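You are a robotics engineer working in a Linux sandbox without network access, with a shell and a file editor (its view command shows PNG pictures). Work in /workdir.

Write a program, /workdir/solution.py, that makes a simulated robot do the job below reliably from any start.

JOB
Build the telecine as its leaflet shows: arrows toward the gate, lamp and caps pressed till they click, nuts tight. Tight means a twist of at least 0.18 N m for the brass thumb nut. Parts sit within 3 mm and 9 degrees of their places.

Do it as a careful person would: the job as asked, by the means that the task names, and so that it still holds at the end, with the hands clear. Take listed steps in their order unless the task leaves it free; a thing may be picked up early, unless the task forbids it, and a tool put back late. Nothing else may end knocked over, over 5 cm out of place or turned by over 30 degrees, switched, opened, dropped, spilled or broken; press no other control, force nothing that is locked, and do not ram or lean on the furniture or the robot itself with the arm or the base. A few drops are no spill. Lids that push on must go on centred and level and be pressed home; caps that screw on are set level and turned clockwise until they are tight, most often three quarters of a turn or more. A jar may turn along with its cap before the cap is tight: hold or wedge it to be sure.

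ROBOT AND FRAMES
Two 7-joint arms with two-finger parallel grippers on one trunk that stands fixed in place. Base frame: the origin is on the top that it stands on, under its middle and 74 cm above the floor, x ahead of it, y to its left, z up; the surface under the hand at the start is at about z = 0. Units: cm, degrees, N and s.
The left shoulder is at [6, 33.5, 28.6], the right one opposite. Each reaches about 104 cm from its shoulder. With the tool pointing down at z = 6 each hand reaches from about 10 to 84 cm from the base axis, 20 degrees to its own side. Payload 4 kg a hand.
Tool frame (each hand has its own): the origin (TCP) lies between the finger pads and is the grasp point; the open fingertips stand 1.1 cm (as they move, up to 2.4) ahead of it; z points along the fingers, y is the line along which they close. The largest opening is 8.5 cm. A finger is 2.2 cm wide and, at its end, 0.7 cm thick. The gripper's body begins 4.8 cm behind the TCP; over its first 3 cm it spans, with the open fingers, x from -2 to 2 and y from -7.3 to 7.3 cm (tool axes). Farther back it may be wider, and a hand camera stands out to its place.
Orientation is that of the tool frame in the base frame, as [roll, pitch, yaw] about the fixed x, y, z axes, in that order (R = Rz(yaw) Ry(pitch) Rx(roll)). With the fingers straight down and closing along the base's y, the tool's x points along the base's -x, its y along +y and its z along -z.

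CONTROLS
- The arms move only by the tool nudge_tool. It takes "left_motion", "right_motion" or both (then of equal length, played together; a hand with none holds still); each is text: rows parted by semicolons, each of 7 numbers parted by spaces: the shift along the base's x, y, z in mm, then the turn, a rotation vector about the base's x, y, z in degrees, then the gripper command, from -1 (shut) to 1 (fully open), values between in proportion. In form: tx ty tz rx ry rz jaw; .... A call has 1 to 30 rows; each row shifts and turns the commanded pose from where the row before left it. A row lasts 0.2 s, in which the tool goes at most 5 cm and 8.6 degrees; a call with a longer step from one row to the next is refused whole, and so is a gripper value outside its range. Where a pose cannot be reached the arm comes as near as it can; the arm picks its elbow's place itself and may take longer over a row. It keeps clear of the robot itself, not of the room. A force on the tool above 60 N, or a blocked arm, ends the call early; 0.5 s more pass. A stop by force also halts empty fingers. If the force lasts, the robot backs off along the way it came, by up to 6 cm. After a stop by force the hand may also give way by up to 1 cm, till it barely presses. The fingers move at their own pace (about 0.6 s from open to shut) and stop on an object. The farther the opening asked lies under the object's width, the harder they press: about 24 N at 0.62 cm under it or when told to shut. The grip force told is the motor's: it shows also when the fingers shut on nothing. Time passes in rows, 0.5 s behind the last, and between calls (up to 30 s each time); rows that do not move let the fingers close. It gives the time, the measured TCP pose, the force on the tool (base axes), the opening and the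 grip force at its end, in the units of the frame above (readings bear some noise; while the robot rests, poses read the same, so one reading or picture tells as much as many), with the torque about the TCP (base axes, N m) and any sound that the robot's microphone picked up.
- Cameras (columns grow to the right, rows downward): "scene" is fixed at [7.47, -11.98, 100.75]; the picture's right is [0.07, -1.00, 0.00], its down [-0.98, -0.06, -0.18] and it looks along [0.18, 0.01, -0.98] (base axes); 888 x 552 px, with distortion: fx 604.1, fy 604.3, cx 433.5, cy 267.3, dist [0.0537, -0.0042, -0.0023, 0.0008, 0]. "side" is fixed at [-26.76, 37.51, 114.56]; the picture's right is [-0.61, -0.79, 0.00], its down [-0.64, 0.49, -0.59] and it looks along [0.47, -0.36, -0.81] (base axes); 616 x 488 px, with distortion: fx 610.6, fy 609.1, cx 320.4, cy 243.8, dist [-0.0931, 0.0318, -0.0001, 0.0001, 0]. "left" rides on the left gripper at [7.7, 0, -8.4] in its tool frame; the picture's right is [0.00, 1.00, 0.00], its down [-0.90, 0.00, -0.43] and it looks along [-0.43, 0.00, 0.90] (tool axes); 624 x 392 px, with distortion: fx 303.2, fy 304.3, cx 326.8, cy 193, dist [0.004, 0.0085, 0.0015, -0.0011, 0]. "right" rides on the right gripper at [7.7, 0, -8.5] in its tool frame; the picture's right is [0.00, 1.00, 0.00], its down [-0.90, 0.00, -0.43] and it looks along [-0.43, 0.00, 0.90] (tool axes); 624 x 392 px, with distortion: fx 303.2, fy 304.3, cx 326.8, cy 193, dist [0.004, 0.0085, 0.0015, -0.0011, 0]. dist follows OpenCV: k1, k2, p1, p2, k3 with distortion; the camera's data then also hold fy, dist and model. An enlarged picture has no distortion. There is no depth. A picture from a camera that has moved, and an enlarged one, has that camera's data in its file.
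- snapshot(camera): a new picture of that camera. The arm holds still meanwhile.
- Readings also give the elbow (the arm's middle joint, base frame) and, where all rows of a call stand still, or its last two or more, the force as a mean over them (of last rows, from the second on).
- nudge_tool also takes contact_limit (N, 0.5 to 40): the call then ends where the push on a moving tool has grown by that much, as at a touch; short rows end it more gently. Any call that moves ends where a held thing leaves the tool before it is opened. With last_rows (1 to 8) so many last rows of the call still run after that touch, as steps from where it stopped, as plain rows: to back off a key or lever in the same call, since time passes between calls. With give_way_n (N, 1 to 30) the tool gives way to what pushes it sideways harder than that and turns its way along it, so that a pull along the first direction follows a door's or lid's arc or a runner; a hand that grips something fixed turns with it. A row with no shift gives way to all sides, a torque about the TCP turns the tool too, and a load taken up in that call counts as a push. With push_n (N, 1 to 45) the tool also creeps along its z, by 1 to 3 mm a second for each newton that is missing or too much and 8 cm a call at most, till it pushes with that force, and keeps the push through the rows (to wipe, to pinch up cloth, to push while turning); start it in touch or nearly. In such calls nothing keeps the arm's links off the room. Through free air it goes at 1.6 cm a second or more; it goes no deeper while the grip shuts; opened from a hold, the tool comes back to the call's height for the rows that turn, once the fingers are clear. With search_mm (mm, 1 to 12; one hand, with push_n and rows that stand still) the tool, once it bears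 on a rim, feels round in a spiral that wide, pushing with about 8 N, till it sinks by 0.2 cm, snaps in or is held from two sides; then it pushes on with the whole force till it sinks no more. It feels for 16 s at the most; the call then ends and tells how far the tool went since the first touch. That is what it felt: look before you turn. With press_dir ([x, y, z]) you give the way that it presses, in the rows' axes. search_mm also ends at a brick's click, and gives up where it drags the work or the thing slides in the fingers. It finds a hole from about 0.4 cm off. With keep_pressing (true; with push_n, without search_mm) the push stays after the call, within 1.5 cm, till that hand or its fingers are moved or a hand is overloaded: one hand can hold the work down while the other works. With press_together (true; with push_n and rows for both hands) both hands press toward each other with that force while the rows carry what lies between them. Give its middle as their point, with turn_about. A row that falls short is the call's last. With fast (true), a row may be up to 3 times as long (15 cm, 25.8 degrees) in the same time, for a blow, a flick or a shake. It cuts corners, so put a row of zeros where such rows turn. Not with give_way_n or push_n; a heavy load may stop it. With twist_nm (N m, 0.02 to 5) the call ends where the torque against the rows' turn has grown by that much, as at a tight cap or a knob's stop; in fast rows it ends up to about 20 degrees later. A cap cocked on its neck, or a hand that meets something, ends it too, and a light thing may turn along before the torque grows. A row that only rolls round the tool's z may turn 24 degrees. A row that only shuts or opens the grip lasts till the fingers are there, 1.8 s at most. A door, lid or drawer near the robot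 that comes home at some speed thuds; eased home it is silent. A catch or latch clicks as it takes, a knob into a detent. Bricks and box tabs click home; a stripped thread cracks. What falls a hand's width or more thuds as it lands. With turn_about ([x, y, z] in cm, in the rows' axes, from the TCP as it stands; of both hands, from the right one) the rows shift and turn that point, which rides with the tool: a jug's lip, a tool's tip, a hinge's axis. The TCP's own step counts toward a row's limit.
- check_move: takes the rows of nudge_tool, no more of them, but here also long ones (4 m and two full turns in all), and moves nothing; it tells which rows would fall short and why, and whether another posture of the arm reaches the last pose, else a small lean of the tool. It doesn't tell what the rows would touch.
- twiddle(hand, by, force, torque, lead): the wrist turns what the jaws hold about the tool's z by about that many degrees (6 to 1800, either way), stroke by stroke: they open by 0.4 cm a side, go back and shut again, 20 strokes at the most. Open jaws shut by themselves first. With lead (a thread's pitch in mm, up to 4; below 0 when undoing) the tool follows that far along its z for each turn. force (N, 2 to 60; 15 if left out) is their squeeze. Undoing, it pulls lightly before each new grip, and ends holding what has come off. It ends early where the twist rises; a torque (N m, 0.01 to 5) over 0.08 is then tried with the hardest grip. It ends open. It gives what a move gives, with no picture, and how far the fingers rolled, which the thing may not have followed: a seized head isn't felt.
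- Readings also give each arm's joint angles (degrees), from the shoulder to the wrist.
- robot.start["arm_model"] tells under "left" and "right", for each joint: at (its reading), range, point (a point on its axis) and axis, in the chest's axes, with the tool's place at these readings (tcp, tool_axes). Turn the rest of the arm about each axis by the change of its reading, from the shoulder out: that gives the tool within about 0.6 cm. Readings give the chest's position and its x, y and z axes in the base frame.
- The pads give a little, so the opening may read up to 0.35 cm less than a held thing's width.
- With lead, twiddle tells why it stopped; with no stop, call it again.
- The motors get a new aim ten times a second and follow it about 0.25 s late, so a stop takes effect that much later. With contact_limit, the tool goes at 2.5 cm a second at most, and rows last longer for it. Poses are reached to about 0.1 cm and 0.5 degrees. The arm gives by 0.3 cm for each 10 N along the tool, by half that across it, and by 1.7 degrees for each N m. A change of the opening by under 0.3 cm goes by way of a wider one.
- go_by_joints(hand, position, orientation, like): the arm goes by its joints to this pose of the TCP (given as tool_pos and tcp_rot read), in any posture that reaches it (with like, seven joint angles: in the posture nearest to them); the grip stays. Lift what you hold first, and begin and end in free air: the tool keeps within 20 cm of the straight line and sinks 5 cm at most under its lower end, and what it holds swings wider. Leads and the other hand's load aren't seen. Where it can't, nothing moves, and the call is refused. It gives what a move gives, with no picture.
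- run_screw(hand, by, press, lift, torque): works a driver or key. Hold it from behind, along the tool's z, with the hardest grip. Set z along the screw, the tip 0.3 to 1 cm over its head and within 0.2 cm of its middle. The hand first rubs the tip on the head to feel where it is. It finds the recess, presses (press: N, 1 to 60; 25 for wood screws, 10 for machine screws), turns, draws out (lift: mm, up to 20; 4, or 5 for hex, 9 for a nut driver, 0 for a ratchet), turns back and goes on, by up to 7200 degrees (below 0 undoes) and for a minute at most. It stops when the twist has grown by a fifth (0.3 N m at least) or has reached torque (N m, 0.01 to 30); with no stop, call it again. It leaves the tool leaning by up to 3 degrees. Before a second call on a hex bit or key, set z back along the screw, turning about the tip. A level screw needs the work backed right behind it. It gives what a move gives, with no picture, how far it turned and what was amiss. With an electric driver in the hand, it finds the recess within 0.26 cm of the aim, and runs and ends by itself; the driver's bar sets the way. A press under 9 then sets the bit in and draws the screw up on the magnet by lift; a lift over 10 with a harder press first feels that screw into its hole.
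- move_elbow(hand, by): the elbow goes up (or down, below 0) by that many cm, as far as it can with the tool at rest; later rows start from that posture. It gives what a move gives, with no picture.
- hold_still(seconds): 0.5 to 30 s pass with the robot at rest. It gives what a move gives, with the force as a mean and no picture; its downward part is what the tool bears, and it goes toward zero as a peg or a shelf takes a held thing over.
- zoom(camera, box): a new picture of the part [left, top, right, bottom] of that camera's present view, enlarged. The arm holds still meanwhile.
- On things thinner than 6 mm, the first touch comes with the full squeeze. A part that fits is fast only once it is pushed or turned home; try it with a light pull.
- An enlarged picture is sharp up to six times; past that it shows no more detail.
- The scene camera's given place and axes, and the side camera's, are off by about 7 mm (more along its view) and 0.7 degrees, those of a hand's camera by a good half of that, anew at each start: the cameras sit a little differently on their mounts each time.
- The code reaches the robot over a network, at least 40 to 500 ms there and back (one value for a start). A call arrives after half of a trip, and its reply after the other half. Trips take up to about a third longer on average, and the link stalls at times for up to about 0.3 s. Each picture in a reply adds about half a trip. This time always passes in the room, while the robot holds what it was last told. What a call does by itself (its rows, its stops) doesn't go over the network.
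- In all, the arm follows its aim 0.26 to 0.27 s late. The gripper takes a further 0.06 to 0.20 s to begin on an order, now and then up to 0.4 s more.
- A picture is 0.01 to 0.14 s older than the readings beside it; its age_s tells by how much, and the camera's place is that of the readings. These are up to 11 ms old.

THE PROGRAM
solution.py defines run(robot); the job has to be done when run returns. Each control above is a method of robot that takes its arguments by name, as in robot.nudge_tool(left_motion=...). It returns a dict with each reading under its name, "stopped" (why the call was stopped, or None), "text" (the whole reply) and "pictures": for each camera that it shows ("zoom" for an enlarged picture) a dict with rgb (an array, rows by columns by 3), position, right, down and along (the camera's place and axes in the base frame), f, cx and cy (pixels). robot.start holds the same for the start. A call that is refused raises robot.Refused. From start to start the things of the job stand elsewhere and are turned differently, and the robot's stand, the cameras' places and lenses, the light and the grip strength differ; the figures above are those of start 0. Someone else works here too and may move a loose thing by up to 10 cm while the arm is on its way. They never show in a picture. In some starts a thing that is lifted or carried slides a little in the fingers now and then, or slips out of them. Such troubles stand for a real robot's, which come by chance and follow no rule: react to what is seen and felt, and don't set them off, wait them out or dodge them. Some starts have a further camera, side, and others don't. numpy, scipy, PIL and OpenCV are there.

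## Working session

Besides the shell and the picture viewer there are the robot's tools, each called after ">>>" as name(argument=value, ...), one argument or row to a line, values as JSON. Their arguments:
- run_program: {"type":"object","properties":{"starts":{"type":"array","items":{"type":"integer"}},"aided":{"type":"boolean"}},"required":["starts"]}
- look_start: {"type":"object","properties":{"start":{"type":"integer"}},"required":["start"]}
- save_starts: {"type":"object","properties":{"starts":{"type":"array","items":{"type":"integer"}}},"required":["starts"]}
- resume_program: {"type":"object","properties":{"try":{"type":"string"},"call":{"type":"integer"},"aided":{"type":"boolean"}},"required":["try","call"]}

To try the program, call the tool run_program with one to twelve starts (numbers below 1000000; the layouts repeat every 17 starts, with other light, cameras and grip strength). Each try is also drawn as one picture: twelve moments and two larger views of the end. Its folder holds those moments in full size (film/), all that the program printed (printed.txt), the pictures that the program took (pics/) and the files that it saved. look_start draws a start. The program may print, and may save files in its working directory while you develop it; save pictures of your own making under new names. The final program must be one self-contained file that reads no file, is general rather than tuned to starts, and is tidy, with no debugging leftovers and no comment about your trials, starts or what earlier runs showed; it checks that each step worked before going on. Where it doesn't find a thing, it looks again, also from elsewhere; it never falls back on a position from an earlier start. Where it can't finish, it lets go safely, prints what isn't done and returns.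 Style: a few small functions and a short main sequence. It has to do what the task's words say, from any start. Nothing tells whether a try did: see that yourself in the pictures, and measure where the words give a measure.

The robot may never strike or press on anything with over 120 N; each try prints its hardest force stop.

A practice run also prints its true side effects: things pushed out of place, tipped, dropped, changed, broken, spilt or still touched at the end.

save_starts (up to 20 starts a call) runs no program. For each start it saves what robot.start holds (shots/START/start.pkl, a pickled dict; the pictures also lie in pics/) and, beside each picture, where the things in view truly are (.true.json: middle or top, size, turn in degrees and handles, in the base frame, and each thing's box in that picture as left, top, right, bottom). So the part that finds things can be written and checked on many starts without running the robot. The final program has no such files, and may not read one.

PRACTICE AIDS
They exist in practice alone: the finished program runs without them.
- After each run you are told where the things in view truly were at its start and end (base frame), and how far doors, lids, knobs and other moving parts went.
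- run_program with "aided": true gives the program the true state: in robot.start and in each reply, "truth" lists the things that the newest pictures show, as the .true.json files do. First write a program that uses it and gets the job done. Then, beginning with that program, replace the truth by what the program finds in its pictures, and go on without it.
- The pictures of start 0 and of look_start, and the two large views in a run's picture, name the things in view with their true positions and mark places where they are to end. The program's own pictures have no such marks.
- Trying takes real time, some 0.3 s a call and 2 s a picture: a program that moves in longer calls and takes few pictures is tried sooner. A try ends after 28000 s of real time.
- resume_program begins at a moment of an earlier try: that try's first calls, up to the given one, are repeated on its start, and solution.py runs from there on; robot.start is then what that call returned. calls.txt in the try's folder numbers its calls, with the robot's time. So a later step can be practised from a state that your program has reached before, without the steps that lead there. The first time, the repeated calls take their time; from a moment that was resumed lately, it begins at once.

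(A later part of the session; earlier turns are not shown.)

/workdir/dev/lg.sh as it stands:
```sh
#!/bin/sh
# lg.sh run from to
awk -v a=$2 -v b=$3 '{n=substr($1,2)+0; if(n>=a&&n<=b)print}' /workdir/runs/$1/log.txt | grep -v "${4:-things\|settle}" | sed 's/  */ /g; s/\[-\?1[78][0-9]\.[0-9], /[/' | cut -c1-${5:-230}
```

>>> run_program(
  starts=[170,171,172,173,174,175,176,177,178,179,180,190],
)

```text
start 170: the program ran to its end; ended at 1263 s after 677 calls; force stops 0; side effects: none; picture: runs/023_start170/film.png
truly, at the start (base frame, cm): telecine base middle [31.5, -13.0, 4.1], turned -90.0 degrees; white guide roller middle [30.8, 21.0, 1.2], turned -135.0 degrees; orange cleaning roller middle [45.6, -26.5, 1.2], turned -94.0 degrees; steel sprocket middle [46.9, 2.3, 1.2], turned -160.0 degrees; white guide roller middle [17.2, -1.4, 1.2], turned 52.0 degrees; orange cleaning roller middle [17.0, -33.9, 1.2], turned 113.0 degrees; steel sprocket middle [24.9, 8.4, 1.2], turned -80.0 degrees; red film gate middle [31.0, 8.7, 2.0], turned 158.0 degrees; green lens block middle [49.0, -19.1, 1.6], turned 53.0 degrees; black roller cap middle [20.3, -14.8, 0.8], turned 121.0 degrees; brass thumb nut middle [40.7, 5.9, 0.7], turned -91.0 degrees; black roller cap middle [18.0, -26.8, 0.8], turned 2.0 degrees; brass thumb nut middle [49.4, 8.0, 0.7], turned -132.0 degrees; blue lamp block middle [38.2, -40.8, 1.6], turned 63.0 degrees; telecine leaflet middle [63.7, -12.9, 13.3], turned -87.0 degrees; white trackball ring middle [33.0, 29.5, 0.9], turned 90.0 degrees
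truly, at the end (base frame, cm): telecine base middle [31.5, -13.0, 4.1], turned -90.0 degrees; white guide roller middle [26.1, -24.2, 5.7], turned 179.0 degrees; orange cleaning roller middle [35.7, -3.3, 5.7], turned -45.0 degrees; steel sprocket middle [29.7, -6.8, 5.7], turned -179.0 degrees; white guide roller middle [26.1, -1.9, 5.7], turned 33.0 degrees; orange cleaning roller middle [35.7, -22.7, 5.7], turned 134.0 degrees; steel sprocket middle [29.7, -19.3, 5.7], turned -90.0 degrees; red film gate middle [31.5, -13.0, 6.2], turned 90.0 degrees; green lens block middle [27.1, -13.0, 5.8], turned -90.0 degrees; black roller cap middle [35.7, -22.7, 7.8], turned 132.0 degrees; brass thumb nut middle [29.7, -19.3, 7.6], turned -126.0 degrees; black roller cap middle [35.7, -3.3, 7.8], turned 38.0 degrees; brass thumb nut middle [29.7, -6.7, 7.6], turned -161.0 degrees; blue lamp block middle [35.9, -13.0, 5.8], turned -90.0 degrees; tripod pan bar middle [23.1, -81.1, 37.6], turned to 0.0 degrees (shut -30.0, open 30.0); tripod pan base middle [25.0, -85.0, 32.0], turned to 0.0 degrees (shut -90.0, open 90.0)
truly, parts that move: tripod pan bar turns from -30 (shut) to 30 (open) degrees: 0 at the start, 0 to 0 on the way, 0 at the end; tripod pan base turns from -90 (shut) to 90 (open) degrees: 0 at the start, 0 to 0 on the way, 0 at the end
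[315] Setback: the blue lamp block has slipped out.
[677] The telecine is built.
[677] END t 1263.4 wall 1924 cpu 92

start 171: the program ran to its end; ended at 1079 s after 583 calls; force stops 0; side effects: none; picture: runs/023_start171/film.png
truly, at the start (base frame, cm): telecine base middle [30.5, -9.0, 4.1], turned -4.0 degrees; white guide roller middle [2.2, 13.3, 1.2], turned 91.0 degrees; orange cleaning roller middle [38.8, -30.5, 1.2], turned 118.0 degrees; steel sprocket middle [41.4, 24.0, 1.2], turned -121.0 degrees; white guide roller middle [51.7, 28.0, 1.2], turned -140.0 degrees; orange cleaning roller middle [28.1, 10.8, 1.2], turned -50.0 degrees; steel sprocket middle [23.7, 3.7, 1.2], turned 162.0 degrees; red film gate middle [41.4, 17.0, 2.0], turned -68.0 degrees; green lens block middle [42.8, -23.7, 1.6], turned 167.0 degrees; black roller cap middle [22.0, -37.2, 0.8], turned -83.0 degrees; brass thumb nut middle [17.8, 4.5, 0.7], turned 137.0 degrees; black roller cap middle [2.6, -12.7, 0.8], turned -147.0 degrees; brass thumb nut middle [37.4, 4.7, 0.7], turned -132.0 degrees; blue lamp block middle [30.4, -23.2, 1.6], turned 138.0 degrees; telecine leaflet middle [62.4, 2.0, 13.3], turned -96.0 degrees; white trackball ring middle [33.0, 39.5, 0.9], turned 90.0 degrees
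truly, at the end (base frame, cm): telecine base middle [30.5, -9.0, 4.1], turned -4.0 degrees; white guide roller middle [18.9, -13.6, 5.7], turned 73.0 degrees; orange cleaning roller middle [40.5, -5.4, 5.7], turned 173.0 degrees; steel sprocket middle [36.6, -11.2, 5.7], turned 177.0 degrees; white guide roller middle [41.3, -15.1, 5.7], turned -163.0 degrees; orange cleaning roller middle [21.1, -4.1, 5.7], turned -45.0 degrees; steel sprocket middle [24.1, -10.3, 5.7], turned 176.0 degrees; red film gate middle [30.5, -9.0, 6.2], turned -4.0 degrees; green lens block middle [30.2, -13.4, 5.8], turned -4.0 degrees; black roller cap middle [40.4, -5.4, 7.8], turned -132.0 degrees; brass thumb nut middle [36.6, -11.2, 7.6], turned 133.0 degrees; black roller cap middle [21.1, -4.1, 7.8], turned -119.0 degrees; brass thumb nut middle [24.1, -10.3, 7.6], turned 170.0 degrees; blue lamp block middle [30.8, -4.6, 5.8], turned -4.0 degrees; tripod pan bar middle [23.1, -71.1, 37.6], turned to 0.0 degrees (shut -30.0, open 30.0); tripod pan base middle [25.0, -75.0, 32.0], turned to 0.0 degrees (shut -90.0, open 90.0)
truly, parts that move: tripod pan bar turns from -30 (shut) to 30 (open) degrees: 0 at the start, 0 to 0 on the way, 0 at the end; tripod pan base turns from -90 (shut) to 90 (open) degrees: 0 at the start, 0 to 0 on the way, 0 at the end
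[583] The telecine is built.
[583] END t 1078.7 wall 1569 cpu 80

start 172: the program ran to its end; ended at 3399 s after 1866 calls; force stops 0; side effects: none; picture: runs/023_start172/film.png
truly, at the start (base frame, cm): telecine base middle [31.0, -17.5, 4.1], turned -90.0 degrees; white guide roller middle [34.2, 22.0, 1.2], turned -76.0 degrees; orange cleaning roller middle [18.7, -39.3, 1.2], turned 176.0 degrees; steel sprocket middle [37.6, 0.3, 1.2], turned 116.0 degrees; white guide roller middle [31.7, 6.4, 1.2], turned -77.0 degrees; orange cleaning roller middle [37.4, -41.3, 1.2], turned -170.0 degrees; steel sprocket middle [15.4, 0.8, 1.2], turned -122.0 degrees; red film gate middle [29.3, 15.4, 2.0], turned -41.0 degrees; green lens block middle [42.8, -39.7, 1.6], turned -107.0 degrees; black roller cap middle [16.5, -24.3, 0.8], turned -38.0 degrees; brass thumb nut middle [13.3, -8.8, 0.7], turned -110.0 degrees; black roller cap middle [17.4, -15.4, 0.8], turned 11.0 degrees; brass thumb nut middle [39.4, 11.8, 0.7], turned -66.0 degrees; blue lamp block middle [18.2, -30.4, 1.6], turned -87.0 degrees; telecine leaflet middle [61.0, -17.3, 13.3], turned -81.0 degrees; black trackball ring middle [42.0, 29.5, 0.9], turned 90.0 degrees
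truly, at the end (base frame, cm): telecine base middle [31.0, -17.5, 4.1], turned -90.0 degrees; white guide roller middle [34.2, 22.0, 1.2], turned -76.0 degrees; orange cleaning roller middle [18.7, -39.3, 1.2], turned 176.0 degrees; steel sprocket middle [29.1, -23.8, 5.7], turned 90.0 degrees; white guide roller middle [31.7, 6.4, 1.2], turned -77.0 degrees; orange cleaning roller middle [37.4, -41.3, 1.2], turned -170.0 degrees; steel sprocket middle [29.3, -11.2, 5.7], turned 180.0 degrees; red film gate middle [31.0, -17.6, 6.2], turned 90.0 degrees; green lens block middle [26.6, -17.6, 5.8], turned -90.0 degrees; black roller cap middle [9.2, -12.6, 0.8], turned 147.0 degrees; brass thumb nut middle [29.2, -11.2, 7.6], turned 149.0 degrees; black roller cap middle [21.5, -10.3, 0.8], turned -18.0 degrees; brass thumb nut middle [29.2, -23.8, 7.6], turned -122.0 degrees; blue lamp block middle [54.6, 1.9, 2.0], turned -72.0 degrees; tripod pan bar middle [23.1, -81.1, 37.6], turned to 0.0 degrees (shut -30.0, open 30.0); grading console case middle [31.5, 51.0, 2.3], turned -90.0 degrees
truly, parts that move: tripod pan bar turns from -30 (shut) to 30 (open) degrees: 0 at the start, 0 to 0 on the way, 0 at the end; tripod pan base turns from -90 (shut) to 90 (open) degrees: 0 at the start, 0 to 0 on the way, 0 at the end
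[119] Setback: the brass thumb nut has slipped out.
[145] Setback: the brass thumb nut has slipped out.
[315] Setback: the red film gate has slipped out.
[344] Setback: the right arm found no way.
[392] Setback: the red film gate has slipped out.
[500] Setback: the blue lamp block has slipped out.
[525] Setback: the blue lamp block has slipped out.
[672] Setback: found no good grip on the blue lamp block.
[810] Setback: found no good grip on the blue lamp block.
[948] Setback: found no good grip on the blue lamp block.
[1086] Setback: found no good grip on the blue lamp block.
[1224] Setback: found no good grip on the blue lamp block.
[1362] Setback: found no good grip on the blue lamp block.
[1500] Setback: found no good grip on the blue lamp block.
[1638] Setback: found no good grip on the blue lamp block.
[1677] Setback: the blue lamp block has slipped out.
[1865] Setback: no blue lamp block is to be seen.
[1866] Not fitted: blue lamp block, orange cleaning roller, orange cleaning roller, black roller cap, black roller cap, white guide roller, white guide roller.
[1866] END t 3398.6 wall 5657 cpu 898

start 173: the program ran to its end; ended at 989 s after 452 calls; force stops 0; side effects: none; picture: runs/023_start173/film.png
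truly, at the start (base frame, cm): telecine base middle [36.1, -16.6, 4.1], turned 89.0 degrees; white guide roller middle [24.6, 19.6, 1.2], turned -130.0 degrees; orange cleaning roller middle [24.5, -43.8, 1.2], turned 43.0 degrees; steel sprocket middle [20.4, 6.4, 1.2], turned 15.0 degrees; white guide roller middle [14.3, 15.6, 1.2], turned -48.0 degrees; orange cleaning roller middle [17.5, -21.1, 1.2], turned -5.0 degrees; steel sprocket middle [19.0, 1.0, 1.2], turned -100.0 degrees; red film gate middle [48.2, -2.8, 2.0], turned 108.0 degrees; green lens block middle [18.8, -46.7, 1.6], turned -5.0 degrees; black roller cap middle [35.2, -33.2, 0.8], turned 8.0 degrees; brass thumb nut middle [11.9, -9.6, 0.7], turned 52.0 degrees; black roller cap middle [20.7, -29.0, 0.8], turned 45.0 degrees; brass thumb nut middle [48.2, 10.7, 0.7], turned -137.0 degrees; blue lamp block middle [5.9, -43.5, 1.6], turned -174.0 degrees; telecine leaflet middle [62.8, -13.6, 13.3], turned -91.0 degrees; black trackball ring middle [42.0, 29.5, 0.9], turned 90.0 degrees
truly, at the end (base frame, cm): telecine base middle [36.1, -16.6, 4.1], turned 89.0 degrees; white guide roller middle [24.6, 19.6, 1.2], turned -130.0 degrees; orange cleaning roller middle [24.5, -43.8, 1.2], turned 43.0 degrees; steel sprocket middle [38.1, -10.3, 5.7], turned -2.0 degrees; white guide roller middle [14.3, 15.6, 1.2], turned -48.0 degrees; orange cleaning roller middle [17.5, -21.1, 1.2], turned -5.0 degrees; steel sprocket middle [37.8, -23.0, 5.7], turned 173.0 degrees; red film gate middle [36.1, -16.7, 6.2], turned 88.0 degrees; green lens block middle [40.6, -16.8, 5.8], turned 89.0 degrees; black roller cap middle [35.2, -33.2, 0.8], turned 8.0 degrees; brass thumb nut middle [37.8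, -23.0, 7.6], turned -11.0 degrees; black roller cap middle [20.7, -29.0, 0.8], turned 45.0 degrees; brass thumb nut middle [38.1, -10.4, 7.6], turned -171.0 degrees; blue lamp block middle [5.9, -43.5, 1.6], turned -174.0 degrees; tripod pan bar middle [23.1, -81.2, 37.6], turned to 0.0 degrees (shut -30.0, open 30.0); grading console case middle [31.5, 51.0, 2.3], turned -90.0 degrees
truly, parts that move: tripod pan bar turns from -30 (shut) to 30 (open) degrees: 0 at the start, 0 to 0 on the way, 0 at the end
[260] Setback: the red film gate has slipped out.
[396] Setback: the right hand does not reach down there.
[402] Setback: no hand can take the blue lamp block.
[408] Setback: no hand can take the blue lamp block.
[414] Setback: no hand can take the blue lamp block.
[420] Setback: no hand can take the blue lamp block.
[426] Setback: no hand can take the blue lamp block.
[432] Setback: no hand can take the blue lamp block.
[438] Setback: no hand can take the blue lamp block.
[444] Setback: no hand can take the blue lamp block.
[450] Setback: no hand can take the blue lamp block.
[452] Not fitted: blue lamp block, orange cleaning roller, orange cleaning roller, black roller cap, black roller cap, white guide roller, white guide roller.
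[452] END t 988.8 wall 1366 cpu 84

start 174: the program ran to its end; ended at 1397 s after 621 calls; force stops 0; side effects: none; picture: runs/023_start174/film.png
truly, at the start (base frame, cm): telecine base middle [31.7, -21.8, 4.1], turned -86.0 degrees; white guide roller middle [15.0, -29.5, 1.2], turned 28.0 degrees; orange cleaning roller middle [8.6, -48.3, 1.2], turned 26.0 degrees; steel sprocket middle [45.3, -41.3, 1.2], turned -4.0 degrees; white guide roller middle [42.7, -2.3, 1.2], turned 10.0 degrees; orange cleaning roller middle [47.9, -54.2, 1.2], turned 82.0 degrees; steel sprocket middle [10.2, -0.8, 1.2], turned 90.0 degrees; red film gate middle [17.6, 3.2, 2.0], turned 127.0 degrees; green lens block middle [17.4, -37.8, 1.6], turned 117.0 degrees; black roller cap middle [48.1, -23.3, 0.8], turned -80.0 degrees; brass thumb nut middle [31.2, 2.2, 0.7], turned -35.0 degrees; black roller cap middle [12.2, -23.5, 0.8], turned -137.0 degrees; brass thumb nut middle [50.9, 6.0, 0.7], turned -167.0 degrees; blue lamp block middle [22.0, -49.1, 1.6], turned -6.0 degrees; telecine leaflet middle [63.1, -23.4, 13.3], turned -89.0 degrees; black trackball ring middle [42.0, 19.5, 0.9], turned 90.0 degrees
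truly, at the end (base frame, cm): telecine base middle [31.7, -21.8, 4.1], turned -86.0 degrees; white guide roller middle [25.4, -11.0, 5.7], turned 52.0 degrees; orange cleaning roller middle [36.6, -31.2, 5.7], turned 102.0 degrees; steel sprocket middle [29.5, -15.6, 5.7], turned 5.0 degrees; white guide roller middle [27.1, -33.4, 5.7], turned -24.0 degrees; orange cleaning roller middle [35.2, -11.8, 5.7], turned 140.0 degrees; steel sprocket middle [30.4, -28.2, 5.7], turned 94.0 degrees; red film gate middle [31.7, -21.7, 6.2], turned 95.0 degrees; green lens block middle [27.4, -22.1, 5.8], turned -86.0 degrees; black roller cap middle [35.2, -11.8, 7.8], turned -83.0 degrees; brass thumb nut middle [29.4, -15.6, 7.6], turned -81.0 degrees; black roller cap middle [36.6, -31.2, 7.9], turned -127.0 degrees; brass thumb nut middle [30.4, -28.2, 7.6], turned 147.0 degrees; blue lamp block middle [36.1, -21.5, 5.8], turned -85.0 degrees; grading console case middle [31.5, 41.0, 2.3], turned -90.0 degrees
[621] The telecine is built.
[621] END t 1397.1 wall 1991 cpu 79

start 175: the program ran to its end; ended at 1287 s after 629 calls; force stops 0; side effects: none; picture: runs/023_start175/film.png
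truly, at the start (base frame, cm): telecine base middle [37.3, -38.8, 4.1], turned 178.0 degrees; white guide roller middle [14.4, -27.8, 1.2], turned 25.0 degrees; orange cleaning roller middle [8.5, -42.6, 1.2], turned -168.0 degrees; steel sprocket middle [22.8, -20.0, 1.2], turned -157.0 degrees; white guide roller middle [28.7, -24.8, 1.2], turned 42.0 degrees; orange cleaning roller middle [9.3, -56.0, 1.2], turned 142.0 degrees; steel sprocket middle [12.4, -21.4, 1.2], turned -83.0 degrees; red film gate middle [40.9, 0.1, 2.0], turned -41.0 degrees; green lens block middle [29.5, -59.9, 1.6], turned -79.0 degrees; black roller cap middle [24.4, -65.3, 0.8], turned 160.0 degrees; brass thumb nut middle [42.7, -24.2, 0.7], turned 10.0 degrees; black roller cap middle [14.0, -41.9, 0.8], turned 68.0 degrees; brass thumb nut middle [48.7, -24.5, 0.7], turned -36.0 degrees; blue lamp block middle [47.3, -54.4, 1.6], turned 110.0 degrees; tripod pan bar middle [23.1, -101.1, 37.6], turned to 0.0 degrees (shut -30.0, open 30.0); black trackball ring middle [42.0, 9.5, 0.9], turned 90.0 degrees
truly, at the end (base frame, cm): telecine base middle [37.3, -38.8, 4.1], turned 178.0 degrees; white guide roller middle [48.7, -33.8, 5.7], turned 154.0 degrees; orange cleaning roller middle [46.8, -43.3, 5.7], turned 7.0 degrees; steel sprocket middle [43.6, -37.2, 5.7], turned 88.0 degrees; white guide roller middle [26.2, -33.1, 5.7], turned 0.0 degrees; orange cleaning roller middle [27.4, -42.7, 5.7], turned -176.0 degrees; steel sprocket middle [31.0, -36.8, 5.7], turned 178.0 degrees; red film gate middle [37.3, -38.8, 6.2], turned -2.0 degrees; green lens block middle [37.4, -34.4, 5.8], turned 178.0 degrees; black roller cap middle [46.8, -43.3, 7.8], turned -160.0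 degrees; brass thumb nut middle [43.6, -37.2, 7.6], turned -28.0 degrees; black roller cap middle [27.4, -42.7, 7.8], turned 100.0 degrees; brass thumb nut middle [31.0, -36.8, 7.6], turned -78.0 degrees; blue lamp block middle [37.1, -43.2, 5.8], turned 179.0 degrees
truly, parts that move: tripod pan bar turns from -30 (shut) to 30 (open) degrees: 0 at the start, 0 to 0 on the way, 0 at the end; tripod pan base turns from -90 (shut) to 90 (open) degrees: 0 at the start, 0 to 0 on the way, 0 at the end
[105] Setback: the fingers missed the brass thumb nut.
[629] The telecine is built.
[629] END t 1286.5 wall 1950 cpu 74

start 176: the program ran to its end; ended at 1356 s after 570 calls; force stops 0; side effects: none; picture: runs/023_start176/film.png
truly, at the start (base frame, cm): telecine base middle [20.2, 1.9, 4.1], turned -92.0 degrees; white guide roller middle [34.0, -3.2, 1.2], turned -174.0 degrees; orange cleaning roller middle [8.4, -23.0, 1.2], turned 56.0 degrees; steel sprocket middle [29.5, 26.5, 1.2], turned -81.0 degrees; white guide roller middle [33.8, 8.6, 1.2], turned -108.0 degrees; orange cleaning roller middle [15.7, -35.0, 1.2], turned 32.0 degrees; steel sprocket middle [25.9, -16.3, 1.2], turned 124.0 degrees; red film gate middle [22.4, 20.2, 2.0], turned -117.0 degrees; green lens block middle [16.0, -18.4, 1.6], turned 18.0 degrees; black roller cap middle [24.2, -22.3, 0.8], turned -4.0 degrees; brass thumb nut middle [5.5, 12.3, 0.7], turned 158.0 degrees; black roller cap middle [27.5, -28.4, 0.8], turned 122.0 degrees; brass thumb nut middle [34.6, 14.3, 0.7], turned 168.0 degrees; blue lamp block middle [38.2, -15.3, 1.6], turned 157.0 degrees; telecine leaflet middle [55.7, 8.3, 13.3], turned -90.0 degrees; black trackball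 ring middle [32.0, 39.5, 0.9], turned 90.0 degrees
truly, at the end (base frame, cm): telecine base middle [20.2, 1.9, 4.1], turned -92.0 degrees; white guide roller middle [14.3, -9.1, 5.7], turned -116.0 degrees; orange cleaning roller middle [23.9, -8.0, 5.7], turned 26.0 degrees; steel sprocket middle [18.6, 8.3, 5.7], turned -93.0 degrees; white guide roller middle [15.3, 13.3, 5.7], turned -93.0 degrees; orange cleaning roller middle [24.8, 11.4, 5.7], turned -6.0 degrees; steel sprocket middle [18.1, -4.3, 5.7], turned 177.0 degrees; red film gate middle [20.2, 1.8, 6.2], turned -93.0 degrees; green lens block middle [15.8, 2.1, 5.8], turned -92.0 degrees; black roller cap middle [24.8, 11.4, 7.8], turned 13.0 degrees; brass thumb nut middle [18.1, -4.3, 7.6], turned 81.0 degrees; black roller cap middle [24.0, -8.0, 7.9], turned 155.0 degrees; brass thumb nut middle [18.7, 8.3, 7.6], turned -175.0 degrees; blue lamp block middle [24.6, 1.7, 5.8], turned -93.0 degrees; tripod pan bar middle [13.1, -71.2, 37.6], turned to 0.0 degrees (shut -30.0, open 30.0); grading console leaflet middle [52.8, 61.0, 13.3], turned -90.0 degrees
truly, parts that move: tripod pan bar turns from -30 (shut) to 30 (open) degrees: 0 at the start, 0 to 0 on the way, 0 at the end
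[570] The telecine is built.
[570] END t 1356.2 wall 1933 cpu 78

start 177: the program ran to its end; ended at 1130 s after 601 calls; force stops 0; side effects: none; picture: runs/023_start177/film.png
truly, at the start (base frame, cm): telecine base middle [24.4, -15.4, 4.1], turned -13.0 degrees; white guide roller middle [19.2, 3.5, 1.2], turned -131.0 degrees; orange cleaning roller middle [19.2, -31.0, 1.2], turned 105.0 degrees; steel sprocket middle [7.9, 13.5, 1.2], turned 4.0 degrees; white guide roller middle [16.4, 8.7, 1.2], turned 117.0 degrees; orange cleaning roller middle [45.9, -23.0, 1.2], turned 30.0 degrees; steel sprocket middle [21.8, 21.4, 1.2], turned 114.0 degrees; red film gate middle [33.9, 2.2, 2.0], turned 160.0 degrees; green lens block middle [29.5, -29.7, 1.6], turned -37.0 degrees; black roller cap middle [24.6, 5.4, 0.8], turned -81.0 degrees; brass thumb nut middle [43.5, 16.0, 0.7], turned 9.0 degrees; black roller cap middle [47.4, -6.7, 0.8], turned -74.0 degrees; brass thumb nut middle [33.1, 12.2, 0.7], turned 120.0 degrees; blue lamp block middle [40.3, -34.9, 1.6], turned -79.0 degrees; black trackball ring middle [42.0, 39.5, 0.9], turned 90.0 degrees; telecine leaflet middle [61.1, -11.5, 13.3], turned -89.0 degrees
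truly, at the end (base frame, cm): telecine base middle [24.4, -15.4, 4.1], turned -13.0 degrees; white guide roller middle [34.2, -23.1, 5.7], turned -174.0 degrees; orange cleaning roller middle [34.8, -13.4, 5.7], turned 128.0 degrees; steel sprocket middle [30.2, -18.5, 5.7], turned -13.0 degrees; white guide roller middle [12.3, -18.2, 5.7], turned 104.0 degrees; orange cleaning roller middle [15.9, -9.1, 5.7], turned 52.0 degrees; steel sprocket middle [17.9, -15.7, 5.7], turned 77.0 degrees; red film gate middle [24.4, -15.4, 6.2], turned 167.0 degrees; green lens block middle [23.5, -19.7, 5.8], turned -13.0 degrees; black roller cap middle [34.8, -13.4, 7.8], turned -88.0 degrees; brass thumb nut middle [17.9, -15.7, 7.6], turned -67.0 degrees; black roller cap middle [15.9, -9.1, 7.8], turned -24.0 degrees; brass thumb nut middle [30.2, -18.5, 7.6], turned 82.0 degrees; blue lamp block middle [25.4, -11.1, 5.8], turned -13.0 degrees; tripod pan bar middle [23.1, -71.2, 37.6], turned to 0.0 degrees (shut -30.0, open 30.0); tripod pan base middle [25.0, -75.0, 32.0], turned to 0.0 degrees (shut -90.0, open 90.0)
truly, parts that move: tripod pan bar turns from -30 (shut) to 30 (open) degrees: 0 at the start, 0 to 0 on the way, 0 at the end; tripod pan base turns from -90 (shut) to 90 (open) degrees: 0 at the start, 0 to 0 on the way, 0 at the end
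[407] Setback: the black roller cap has slipped out.
[433] Setback: the black roller cap has slipped out.
[601] The telecine is built.
[601] END t 1130.2 wall 1669 cpu 93

start 178: the program ran to its end; ended at 1310 s after 640 calls; force stops 0; side effects: none; picture: runs/023_start178/film.png
truly, at the start (base frame, cm): telecine base middle [15.9, -3.8, 4.1], turned -90.0 degrees; white guide roller middle [34.5, 11.4, 1.2], turned 136.0 degrees; orange cleaning roller middle [27.9, -20.0, 1.2], turned 78.0 degrees; steel sprocket middle [28.9, 32.2, 1.2], turned -52.0 degrees; white guide roller middle [35.7, 1.2, 1.2], turned -119.0 degrees; orange cleaning roller middle [25.0, -34.0, 1.2], turned -86.0 degrees; steel sprocket middle [17.7, 19.7, 1.2], turned 164.0 degrees; red film gate middle [33.7, 21.0, 2.0], turned -166.0 degrees; green lens block middle [45.4, -28.2, 1.6], turned -116.0 degrees; black roller cap middle [34.7, -4.9, 0.8], turned -122.0 degrees; brass thumb nut middle [29.0, -8.7, 0.7], turned -174.0 degrees; black roller cap middle [43.0, -0.1, 0.8], turned -135.0 degrees; brass thumb nut middle [49.0, 17.9, 0.7], turned 130.0 degrees; blue lamp block middle [38.0, -13.3, 1.6], turned -108.0 degrees; black trackball ring middle [42.0, 39.5, 0.9], turned 90.0 degrees; white trackball ring middle [33.0, 39.5, 0.9], turned 90.0 degrees
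truly, at the end (base frame, cm): telecine base middle [15.9, -3.8, 4.1], turned -90.0 degrees; white guide roller middle [10.5, 7.4, 5.7], turned 157.0 degrees; orange cleaning roller middle [20.1, -13.5, 5.7], turned 69.0 degrees; steel sprocket middle [14.1, -10.0, 5.7], turned -90.0 degrees; white guide roller middle [10.6, -15.0, 5.7], turned -161.0 degrees; orange cleaning roller middle [20.1, 5.9, 5.7], turned -125.0 degrees; steel sprocket middle [14.0, 2.6, 5.7], turned -179.0 degrees; red film gate middle [15.9, -3.7, 6.2], turned 90.0 degrees; green lens block middle [11.5, -3.7, 5.8], turned -90.0 degrees; black roller cap middle [20.1, -13.5, 7.8], turned -145.0 degrees; brass thumb nut middle [14.1, 2.5, 7.6], turned -160.0 degrees; black roller cap middle [20.1, 5.9, 7.8], turned -160.0 degrees; brass thumb nut middle [14.1, -10.1, 7.6], turned 48.0 degrees; blue lamp block middle [20.3, -3.8, 5.8], turned -90.0 degrees; tripod pan bar middle [23.1, -71.1, 37.6], turned to 0.0 degrees (shut -30.0, open 30.0); tripod pan base middle [25.0, -75.0, 32.0], turned to 0.0 degrees (shut -90.0, open 90.0)
truly, parts that move: tripod pan bar turns from -30 (shut) to 30 (open) degrees: 0 at the start, 0 to 0 on the way, 0 at the end; tripod pan base turns from -90 (shut) to 90 (open) degrees: 0 at the start, 0 to 0 on the way, 0 at the end
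[640] The telecine is built.
[640] END t 1310.0 wall 1880 cpu 65

start 179: the program ran to its end; ended at 1280 s after 542 calls; force stops 0; side effects: none; picture: runs/023_start179/film.png
truly, at the start (base frame, cm): telecine base middle [18.8, -0.6, 4.1], turned -83.0 degrees; white guide roller middle [46.2, 15.0, 1.2], turned 104.0 degrees; orange cleaning roller middle [13.9, -23.5, 1.2], turned -170.0 degrees; steel sprocket middle [37.8, 4.7, 1.2], turned 155.0 degrees; white guide roller middle [44.2, 5.8, 1.2], turned 97.0 degrees; orange cleaning roller middle [32.8, -9.4, 1.2], turned -5.0 degrees; steel sprocket middle [22.1, 18.2, 1.2], turned -156.0 degrees; red film gate middle [32.6, 15.1, 2.0], turned -28.0 degrees; green lens block middle [39.4, -10.4, 1.6], turned -16.0 degrees; black roller cap middle [36.4, -20.3, 0.8], turned -166.0 degrees; brass thumb nut middle [39.1, 17.2, 0.7], turned -75.0 degrees; black roller cap middle [30.9, -33.4, 0.8], turned -141.0 degrees; brass thumb nut middle [31.9, 9.9, 0.7], turned -75.0 degrees; blue lamp block middle [32.7, -2.8, 1.6], turned 28.0 degrees; telecine leaflet middle [61.1, -1.9, 13.3], turned -92.0 degrees; black trackball ring middle [42.0, 39.5, 0.9], turned 90.0 degrees
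truly, at the end (base frame, cm): telecine base middle [18.8, -0.6, 4.1], turned -83.0 degrees; white guide roller middle [12.0, 9.8, 5.7], turned 27.0 degrees; orange cleaning roller middle [24.1, -9.6, 5.7], turned -157.0 degrees; steel sprocket middle [16.2, 5.4, 5.7], turned -173.0 degrees; white guide roller middle [14.8, -12.4, 5.7], turned 48.0 degrees; orange cleaning roller middle [21.7, 9.5, 5.7], turned 22.0 degrees; steel sprocket middle [17.8, -7.1, 5.7], turned -173.0 degrees; red film gate middle [18.8, -0.6, 6.2], turned 97.0 degrees; green lens block middle [14.4, -1.2, 5.8], turned -82.0 degrees; black roller cap middle [21.7, 9.5, 7.8], turned -111.0 degrees; brass thumb nut middle [17.8, -7.1, 7.6], turned -87.0 degrees; black roller cap middle [24.1, -9.7, 7.8], turned -96.0 degrees; brass thumb nut middle [16.2, 5.4, 7.6], turned -30.0 degrees; blue lamp block middle [23.1, -0.1, 5.8], turned -83.0 degrees; white trackball ring middle [33.0, 39.5, 0.9], turned 90.0 degrees
truly, parts that move: tripod pan bar turns from -30 (shut) to 30 (open) degrees: 0 at the start, 0 to 0 on the way, 0 at the end
[542] The telecine is built.
[542] END t 1280.0 wall 1828 cpu 61

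start 180: the program ran to its end; ended at 1283 s after 590 calls; force stops 0; side effects: none; picture: runs/023_start180/film.png
truly, at the start (base frame, cm): telecine base middle [29.8, -13.0, 4.1], turned 92.0 degrees; white guide roller middle [46.4, -12.2, 1.2], turned -5.0 degrees; orange cleaning roller middle [44.1, -25.4, 1.2], turned 160.0 degrees; steel sprocket middle [9.1, -2.3, 1.2], turned 6.0 degrees; white guide roller middle [19.1, 10.4, 1.2], turned 97.0 degrees; orange cleaning roller middle [35.4, -45.1, 1.2], turned -140.0 degrees; steel sprocket middle [39.7, 6.0, 1.2], turned 111.0 degrees; red film gate middle [48.3, 6.1, 2.0], turned 2.0 degrees; green lens block middle [46.3, -30.7, 1.6], turned -179.0 degrees; black roller cap middle [38.3, -32.8, 0.8], turned -57.0 degrees; brass thumb nut middle [25.2, 8.1, 0.7], turned 168.0 degrees; brass thumb nut middle [9.5, -13.0, 0.7], turned 19.0 degrees; blue lamp block middle [33.3, -38.2, 1.6], turned -7.0 degrees; telecine leaflet middle [64.1, -11.9, 13.3], turned -87.0 degrees; tripod pan bar middle [23.1, -81.1, 37.6], turned to 0.0 degrees (shut -30.0, open 30.0); tripod pan base middle [25.0, -85.0, 32.0], turned to 0.0 degrees (shut -90.0, open 90.0)
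truly, at the end (base frame, cm): telecine base middle [29.8, -13.0, 4.1], turned 92.0 degrees; white guide roller middle [34.8, -1.7, 5.7], turned 12.0 degrees; orange cleaning roller middle [25.9, -22.9, 5.7], turned 136.0 degrees; steel sprocket middle [31.3, -6.7, 5.7], turned 1.0 degrees; white guide roller middle [35.6, -24.0, 5.7], turned 40.0 degrees; orange cleaning roller middle [25.2, -3.4, 5.7], turned -62.0 degrees; steel sprocket middle [31.8, -19.2, 5.7], turned 92.0 degrees; red film gate middle [29.8, -13.0, 6.2], turned -88.0 degrees; green lens block middle [34.2, -12.9, 5.8], turned 92.0 degrees; black roller cap middle [25.3, -3.5, 7.8], turned 8.0 degrees; brass thumb nut middle [31.4, -6.7, 7.6], turned 141.0 degrees; black roller cap middle [25.9, -22.8, 7.8], turned -31.0 degrees; brass thumb nut middle [31.8, -19.2, 7.6], turned -51.0 degrees; blue lamp block middle [25.4, -13.2, 5.8], turned 92.0 degrees; tripod pan bar middle [23.1, -81.1, 37.6], turned to 0.0 degrees (shut -30.0, open 30.0); tripod pan base middle [25.0, -85.0, 32.0], turned to 0.0 degrees (shut -90.0, open 90.0)
truly, parts that move: tripod pan bar turns from -30 (shut) to 30 (open) degrees: 0 at the start, 0 to 0 on the way, 0 at the end; tripod pan base turns from -90 (shut) to 90 (open) degrees: 0 at the start, 0 to 0 on the way, 0 at the end
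[313] Setback: the fingers missed the blue lamp block.
[590] The telecine is built.
[590] END t 1282.8 wall 1980 cpu 71

start 190: the program ran to its end; ended at 0 s after 0 calls; force stops 0; side effects: none; picture: runs/023_start190/film.png
truly, at the start (base frame, cm): telecine base middle [36.1, -16.6, 4.1], turned 89.0 degrees; white guide roller middle [24.6, 19.6, 1.2], turned -130.0 degrees; orange cleaning roller middle [24.5, -43.8, 1.2], turned 43.0 degrees; steel sprocket middle [20.4, 6.4, 1.2], turned 15.0 degrees; white guide roller middle [14.3, 15.6, 1.2], turned -48.0 degrees; orange cleaning roller middle [17.5, -21.1, 1.2], turned -5.0 degrees; steel sprocket middle [19.0, 1.0, 1.2], turned -100.0 degrees; red film gate middle [48.2, -2.7, 2.0], turned 108.0 degrees; green lens block middle [18.8, -46.7, 1.6], turned -5.0 degrees; black roller cap middle [35.3, -33.2, 0.8], turned 8.0 degrees; brass thumb nut middle [11.9, -9.6, 0.7], turned 52.0 degrees; black roller cap middle [20.8, -29.0, 0.8], turned 45.0 degrees; brass thumb nut middle [48.2, 10.8, 0.7], turned -137.0 degrees; blue lamp block middle [5.9, -43.5, 1.6], turned -174.0 degrees; telecine leaflet middle [62.9, -13.6, 13.3], turned -91.0 degrees; black trackball ring middle [42.0, 29.5, 0.9], turned 90.0 degrees
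truly, at the end (base frame, cm): telecine base middle [36.1, -16.6, 4.1], turned 89.0 degrees; white guide roller middle [24.6, 19.6, 1.2], turned -130.0 degrees; orange cleaning roller middle [24.5, -43.8, 1.2], turned 43.0 degrees; steel sprocket middle [20.4, 6.4, 1.2], turned 15.0 degrees; white guide roller middle [14.3, 15.6, 1.2], turned -48.0 degrees; orange cleaning roller middle [17.5, -21.1, 1.2], turned -5.0 degrees; steel sprocket middle [19.0, 1.0, 1.2], turned -100.0 degrees; red film gate middle [48.2, -2.7, 2.0], turned 108.0 degrees; green lens block middle [18.8, -46.7, 1.6], turned -5.0 degrees; black roller cap middle [35.3, -33.2, 0.8], turned 8.0 degrees; brass thumb nut middle [11.9, -9.6, 0.7], turned 52.0 degrees; black roller cap middle [20.8, -29.0, 0.8], turned 45.0 degrees; brass thumb nut middle [48.2, 10.8, 0.7], turned -137.0 degrees; blue lamp block middle [5.9, -43.5, 1.6], turned -174.0 degrees; telecine leaflet middle [62.9, -13.6, 13.3], turned -91.0 degrees; black trackball ring middle [42.0, 29.5, 0.9], turned 90.0 degrees
[0] Setback: the right arm found no way.
[0] Setback: the right arm found no way.
[0] Setback: the right arm found no way.
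[0] Setback: the right arm found no way.
[0] Setback: the right arm found no way.
[0] Setback: the right arm found no way.
[0] Setback: the right arm found no way.
[0] Setback: the right arm found no way.
[0] Setback: the right arm found no way.
[0] Setback: the right arm found no way.
[0] Setback: the right arm found no way.
[0] Setback: the right arm found no way.
[0] Setback: the right arm found no way.
[0] Not fitted: steel sprocket, steel sprocket, brass thumb nut, brass thumb nut, red film gate, green lens block, blue lamp block, orange cleaning roller, orange cleaning roller, black roller cap, black roller cap, white guide roller, white guide roller.
[0] END t 0 wall 21 cpu 11
```

```bash
cd /workdir; head -8 runs/023_start190/log.txt; echo; sh dev/lg.sh 023_start173 385 404 "fit" 420; echo; sh dev/lg.sh 023_start172 520 625 "things\|settle\|fit\|swing" 200
```

```text
[0 0]     things red(50,-1,3.0) ora(26,-43,4.2) ora(19,-20,4.1) bra(49,12,2.6) bra(13,-9,2.6) gre(21,-46,3.1) pla(37,-32,1.9) pla(43,31,5.8) pla(22,-28,2.0) pla(34,31,5.9) pla(20,2,3.3) pla(21,7,3.2) pla(25,21,2.5) pla(25,31,6.0) pla(15,17,2.4)
[0 0]     things ora(26,-43,4.2) ora(19,-20,4.1) bra(49,12,2.6) bra(13,-9,2.6) gre(21,-46,3.1) pla(43,31,5.8) pla(22,-28,2.0) pla(34,31,5.9) pla(20,2,3.3) pla(21,7,3.2) pla(25,21,2.5) pla(25,31,6.0) pla(15,17,2.4) red(49,-2,2.9) pla(35,-33,1.8)
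[0 0]     things ora(26,-43,4.2) ora(19,-20,4.1) bra(13,-9,2.6) gre(21,-46,3.1) pla(43,31,5.8) pla(22,-28,2.0) pla(34,31,5.9) pla(20,2,3.3) pla(21,7,3.2) pla(25,21,2.5) pla(25,31,6.0) pla(15,17,2.4) pla(35,-33,1.8) red(49,-3,2.1) bra(48,11,2.6) pla(42,29,6.0)
[0 0]     things gre(21,-46,3.1) pla(43,31,5.8) pla(34,31,5.9) pla(25,31,6.0) pla(42,29,6.0) red(48,-3,3.4) ora(19,-22,4.0) ora(26,-44,4.2) bra(14,-11,2.1) bra(49,10,2.5) blu(7,-45,3.0) pla(15,15,2.5) pla(20,0,2.9) pla(21,5,3.0) pla(23,-30,1.8) pla(25,28,4.9) pla(25,19,2.6) pla(34,28,5.0) pla(37,-34,1.9)
[0 0]   ROUTE 0 ends [26.87 22.01 -0.44] [40.44 21.53  5.92] least [26.19 21.53 -1.3 ]
[0 0] PRINT Setback: the right arm found no way.
[0 0]   ROUTE 0 ends [26.87 22.01 -0.44] [40.44 21.53  5.92] least [26.19 21.53 -1.3 ]
[0 0] PRINT Setback: the right arm found no way.

[385 899] DONE green lens block (0, -4.4, 5.8, 0)
[386 899] things blu(6,-44,2.9) pla(42,29,5.8) ora(24,-44,4.2) ora(18,-21,4.1) pla(35,-33,1.9) pla(24,29,5.8) pla(25,20,2.5) pla(21,-29,1.8) pla(14,16,2.6)
[386 899] ROUTE 2 ends [ 4.96 22.55 5.93] [41.42 21.53 4.71] least [ 4.96 21.28 3.48]
[387 904] . l swing/swing [37.75, 14.85, 45.8] [0.1, 57.1] F [-0.6, 0.4, 0.5] w 3.39 0.1 q[ 30. 8. 1. 70. -0. 102. -86.]
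[388 908] . l swing/swing [34.93, 46.56, 45.01] [0.2, 114.9] F [-0.1, 0.6, 0.1] w 3.39 0.0 q[-15. 1. 11. 79. -0. 100. -89.]
[388 908] ROUTE 2 ends [39.47 21.22 4.92] [9.16 1.52 2.81] least [9.16 1.52 2.48]
[389 911] . r swing/swing [33.68, -17.02, 44.98] [0.0, -60.2] F [0.0, -0.4, 0.0] w 4.98 0.1 q[ 14. 2. -16. 79. 0. 100. -91.]
[390 918] . r swing/swing [9.61, -43.66, 14.93] [30.0, -0.2] F [-0.4, 0.2, 0.0] w 4.98 0.1 q[-29. 11. 1. 143. 18. 54. 16.]
[392 919] . r close_look/open [9.64, -43.67, 14.94] [30.0, -0.1] F [0.5, 0.3, -0.6] w 4.98 0.0 
[393 919] things pla(42,29,5.8) ora(24,-44,4.2) ora(18,-21,4.1) pla(35,-33,1.9) pla(24,29,5.8) pla(25,20,2.5) pla(21,-29,1.8) pla(14,16,2.6) blu(6,-43,2.8)
[394 919] SEEN blue lamp block [ 5.78 -43.3 1.4 ] -> [ 5.94 -43.46 1.6 ] y6.5 t0.0 [0. 0. 1.] 41.3 0.95 TRUE 
[394 919] PLAN blue lamp block right [ 7.21 -43.5 3.56] y-1.5 t-50.0 -> [23. 3.5 1.6] y30.0 t0.0
[395 925] . r swing/swing [12.49, -43.67, 15.0] [50.1, -1.7] F [0.8, 0.1, -0.2] w 4.98 0.1 q[-20. 31. 0. 130. 16. 68. 6.]
[396 925] CHECK right hand would fall short: row 6 (row 6: the arm would meet the robot's body; short by 0.7 cm and 0.0 degrees; no clear posture reaches the last pose from here; it does with the tool turned by [10.0, 0.0, -11.0] degrees about the base axes)
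[396 925] PRINT Setback: the right hand does not reach down there.
[397 925] things blu!(6,-43,2.4) ora(25,-44,3.8) ora(18,-21,4.1) pla(42,29,6.0) pla(35,-33,1.9) pla(33,29,5.7) pla(24,29,5.8) pla(25,20,2.5) pla(21,-29,1.8) pla(14,16,2.6)
[398 928] . r swing/swing [9.96, -43.51, 15.03] [29.9, 0.3] F [0.6, 0.6, 0.5] w 4.98 0.1 q[-28. 11. 0. 142. 17. 55. 16.]
[400 928] . r close_look/open [9.98, -43.51, 15.03] [29.9, 0.3] F [0.2, -1.1, 0.1] w 4.98 0.0 
[401 928] things ora(25,-44,3.8) ora(18,-21,4.1) pla(42,29,6.0) pla(35,-33,1.9) pla(33,29,5.7) pla(24,29,5.8) pla(25,20,2.5) pla(21,-29,1.8) pla(14,16,2.6) blu(6,-43,2.8)
[402 928] SEEN blue lamp block [ 5.78 -43.34 1.4 ] -> [ 5.94 -43.5 1.6 ] y6.5 t0.0 [0. 0. 1.] 41.8 0.96 TRUE 
[402 928] PRINT Setback: no hand can take the blue lamp block.
[403 928] things blu!(6,-43,2.4) ora(25,-44,4.1) ora(18,-21,4.1) pla(42,29,6.0) pla(35,-33,1.9) pla(33,29,5.7) pla(24,29,5.9) pla(25,20,2.5) pla(21,-29,1.8) pla(14,16,2.6)
[404 933] . r swing/swing [9.98, -43.51, 15.03] [29.9, 0.3] F [-0.3, 0.8, 0.3] w 4.98 0.1 q[-28. 11. 0. 142. 17. 55. 16.]

[521 1031] . l pick_up/move [18.14, -24.65, 3.25] [10.1, -25.7] F [0.4, -0.4, 0.0] w 4.34 0.1 
[522 1032] . l pick_up/open [18.12, -24.65, 3.21] [10.1, -25.6] F [0.8, 0.0, 1.2] w 3.2 26.1 
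[525 1035] . l pick_up/move [19.12, -25.17, 15.09] [10.1, -25.6] F [-0.7, 0.7, 0.0] w 0.01 20.5 
[525 1035] PRINT Setback: the blue lamp block has slipped out.
[526 1036] . l lift/move [19.15, -25.27, 15.12] [10.1, -25.7] F [-0.5, 0.1, 1.1] w 0.01 21.1 q[ 73. 52. -1. 55. -7. 80. -46.] stopped in row 1 (left hand): the held thing left the tool; the commanded 
[527 1037] . l lift/move [19.15, -25.27, 15.12] [10.1, -25.7] F [-0.7, 0.5, -0.2] w 0.01 21.3 
[528 1038] . l get_ready/open [19.15, -25.27, 15.11] [10.1, -25.7] F [0.2, 0.0, -0.2] w 8.47 0.1 
[532 1043] . l close_look/open [17.12, -11.78, 15.0] [-0.2, -29.9] F [-0.2, 0.1, -0.3] w 5.01 0.1 
[534 1043] SEEN blue lamp block [ 17.11 -11.7 1.4 ] -> [ 17.12 -11.8 1.2 ] y-12.0 t0.0 [0. 1. 0.] 28.7 0.98 TRUE 
[538 1047] . l close_look/open [17.12, -11.78, 15.0] [-0.2, -29.9] F [-0.1, 0.2, 0.5] w 5.01 0.0 
[540 1047] SEEN blue lamp block [ 17.12 -11.69 1.4 ] -> [ 17.13 -11.8 1.2 ] y-12.6 t0.0 [0. 1. 0.] 28.4 0.97 TRUE 
[540 1047] PLAN blue lamp block left [ 17.13 -11.8 2.81] y-12.6 t-0.0 -> [41. 9.5 1.2] y15.0 t0.0
[543 1056] . l pick_up/open [17.13, -11.78, 14.97] [-0.2, -12.5] F [0.4, 0.7, -0.5] w 4.27 0.0 
[546 1062] . l pick_up/move [17.08, -11.71, 2.79] [-0.2, -12.5] F [0.8, 0.0, 0.1] w 4.27 0.2 
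[547 1064] . l pick_up/open [17.08, -11.71, 2.81] [-0.2, -12.5] F [-0.6, -0.2, -0.5] w 3.19 26.0 
[550 1066] . l pick_up/move [17.05, -11.9, 15.09] [-0.2, -12.6] F [0.3, -0.1, -0.2] w 3.19 25.8 
[553 1074] . l put_down/move [40.69, 9.47, 3.46] [-0.3, 25.2] F [0.9, -0.1, -0.6] w 3.19 25.7 
[554 1077] . l put_down/push [40.71, 9.48, 3.22] [-0.2, 25.2] F [0.4, -0.2, 2.6] w 3.19 25.6 
[555 1078] . l let_go/open [40.72, 9.47, 3.1] [-0.2, 25.2] F [-0.2, 0.2, 0.4] w 3.99 0.0 
[556 1079] . l lift/move [40.68, 9.51, 5.64] [-0.3, 25.2] F [0.6, -0.5, 0.6] w 3.99 0.1 
[557 1081] . l lift/move [40.73, 9.35, 14.92] [-0.3, 25.1] F [-0.2, -0.1, 0.6] w 3.99 0.2 
[561 1083] . l close_look/open [41.05, 9.47, 15.02] [-0.2, 29.8] F [0.2, -0.8, -1.4] w 5.0 0.0 
[563 1083] SEEN blue lamp block [40.81 9.45 1.4 ] -> [40.8 9.48 1.2 ] y24.9 t0.0 [0. 1. 0.] 28.4 0.98 TRUE 
[563 1083] PLAN blue lamp block left [40.8 9.48 2.81] y24.9 t-0.0 -> [42.5 9.5 1.2] y15.0 t0.0
[566 1100] . l pick_up/open [40.79, 9.43, 15.0] [-0.2, 24.9] F [-0.8, -0.5, 0.5] w 4.31 0.1 
[569 1106] . l pick_up/move [40.7, 9.38, 2.76] [-0.2, 24.9] F [-0.4, 0.2, 0.5] w 4.31 0.1 
[570 1108] . l pick_up/open [40.69, 9.39, 2.75] [-0.2, 24.9] F [0.3, -0.1, -0.4] w 3.21 25.8 
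[573 1110] . l pick_up/move [40.72, 9.53, 15.12] [-0.2, 24.9] F [0.2, -1.1, -0.5] w 3.21 25.2 
[576 1116] . l put_down/move [42.45, 9.45, 3.37] [-0.2, 24.9] F [-0.3, 0.4, -0.5] w 3.21 25.7 
[577 1119] . l put_down/push [42.53, 9.42, 2.76] [-0.2, 24.9] F [0.1, -0.9, 2.3] w 3.21 25.8 
[578 1120] . l let_go/open [42.51, 9.44, 2.61] [-0.2, 24.9] F [-0.8, 0.0, -0.2] w 4.01 0.1 
[579 1121] . l lift/move [42.4, 9.56, 4.94] [-0.3, 24.9] F [-0.2, -0.4, -0.5] w 4.01 0.0 
[580 1122] . l lift/move [42.35, 9.4, 14.81] [-0.3, 24.9] F [0.3, -0.4, 1.0] w 4.01 0.0 
[584 1125] . l close_look/open [42.48, 9.51, 15.04] [0.2, 29.8] F [0.7, -0.2, -0.5] w 4.97 0.0 
[586 1125] SEEN blue lamp block [42.67 9.43 1.4 ] -> [42.64 9.46 1.2 ] y24.9 t0.0 [0. 1. 0.] 28.6 0.98 TRUE 
[586 1125] PLAN blue lamp block left [42.64 9.46 2.81] y24.9 t-0.0 -> [42.5 9.5 1.2] y15.0 t0.0
[589 1141] . l pick_up/open [42.66, 9.48, 15.02] [0.0, 24.8] F [0.7, -0.4, 0.0] w 4.34 0.0 
[592 1147] . l pick_up/move [42.65, 9.4, 2.66] [0.0, 24.8] F [0.9, -0.2, -0.9] w 4.34 0.1 
[593 1148] . l pick_up/open [42.65, 9.4, 2.69] [0.0, 24.8] F [0.2, 0.3, 0.0] w 3.2 26.0 
[596 1151] . l pick_up/move [42.56, 9.49, 15.06] [0.0, 24.8] F [-0.1, -0.3, -1.7] w 3.2 25.8 
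[599 1157] . l put_down/move [42.43, 9.54, 3.4] [0.0, 24.8] F [-0.3, -1.1, -0.7] w 3.2 25.7 
[600 1160] . l put_down/push [42.43, 9.5, 2.68] [0.0, 24.8] F [-0.9, -0.2, 2.6] w 3.2 25.4 
[601 1161] . l let_go/open [42.35, 9.61, 2.56] [0.0, 24.8] F [0.3, 0.7, 0.5] w 4.0 0.0 
[602 1162] . l lift/move [42.42, 9.65, 5.0] [-0.1, 24.8] F [0.6, 0.1, 0.6] w 4.0 0.0 
[603 1164] . l lift/move [42.25, 9.57, 15.05] [-0.1, 24.8] F [-0.2, 0.9, 0.1] w 4.0 0.1 
[607 1166] . l close_look/open [42.52, 9.52, 15.0] [0.0, 30.0] F [0.6, -0.9, 0.4] w 5.01 0.1 
[609 1166] SEEN blue lamp block [42.5 9.48 1.4 ] -> [42.48 9.51 1.2 ] y24.9 t0.0 [0. 1. 0.] 28.6 0.98 TRUE 
[609 1166] PLAN blue lamp block left [42.48 9.51 2.81] y24.9 t-0.0 -> [42.5 9.5 1.2] y15.0 t0.0
[612 1178] . l pick_up/open [42.49, 9.47, 15.0] [0.0, 24.8] F [0.7, 0.7, 0.1] w 4.37 0.0 
[615 1184] . l pick_up/move [42.63, 9.47, 2.63] [0.0, 24.8] F [0.4, -0.4, 0.6] w 4.37 0.1 
[616 1185] . l pick_up/open [42.61, 9.47, 2.7] [0.0, 24.8] F [0.0, 0.4, 1.4] w 3.22 25.9 
[619 1188] . l pick_up/move [42.35, 9.46, 14.97] [0.0, 24.8] F [0.6, 0.0, -1.1] w 3.22 25.7 
[622 1194] . l put_down/move [42.54, 9.62, 3.35] [0.0, 24.8] F [1.2, 0.7, 0.3] w 3.22 25.8 
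[623 1197] . l put_down/push [42.6, 9.64, 2.74] [0.0, 24.8] F [0.3, 0.7, 3.3] w 3.22 25.9 
[624 1198] . l let_go/open [42.58, 9.64, 2.61] [0.0, 24.8] F [0.5, -0.2, 0.0] w 3.99 0.2 
[625 1199] . l lift/move [42.52, 9.59, 5.09] [0.0, 24.8] F [0.4, 0.0, -1.3] w 3.99 0.0 
```

>>> save_starts(
  starts=[190,173],
)

```text
shots/190: start.pkl, pics/000_scene.true.json, pics/000_right.true.json, pics/000_left.true.json, pics/000_side.true.json
shots/173: start.pkl, pics/000_scene.true.json, pics/000_right.true.json, pics/000_left.true.json, pics/000_side.true.json
```

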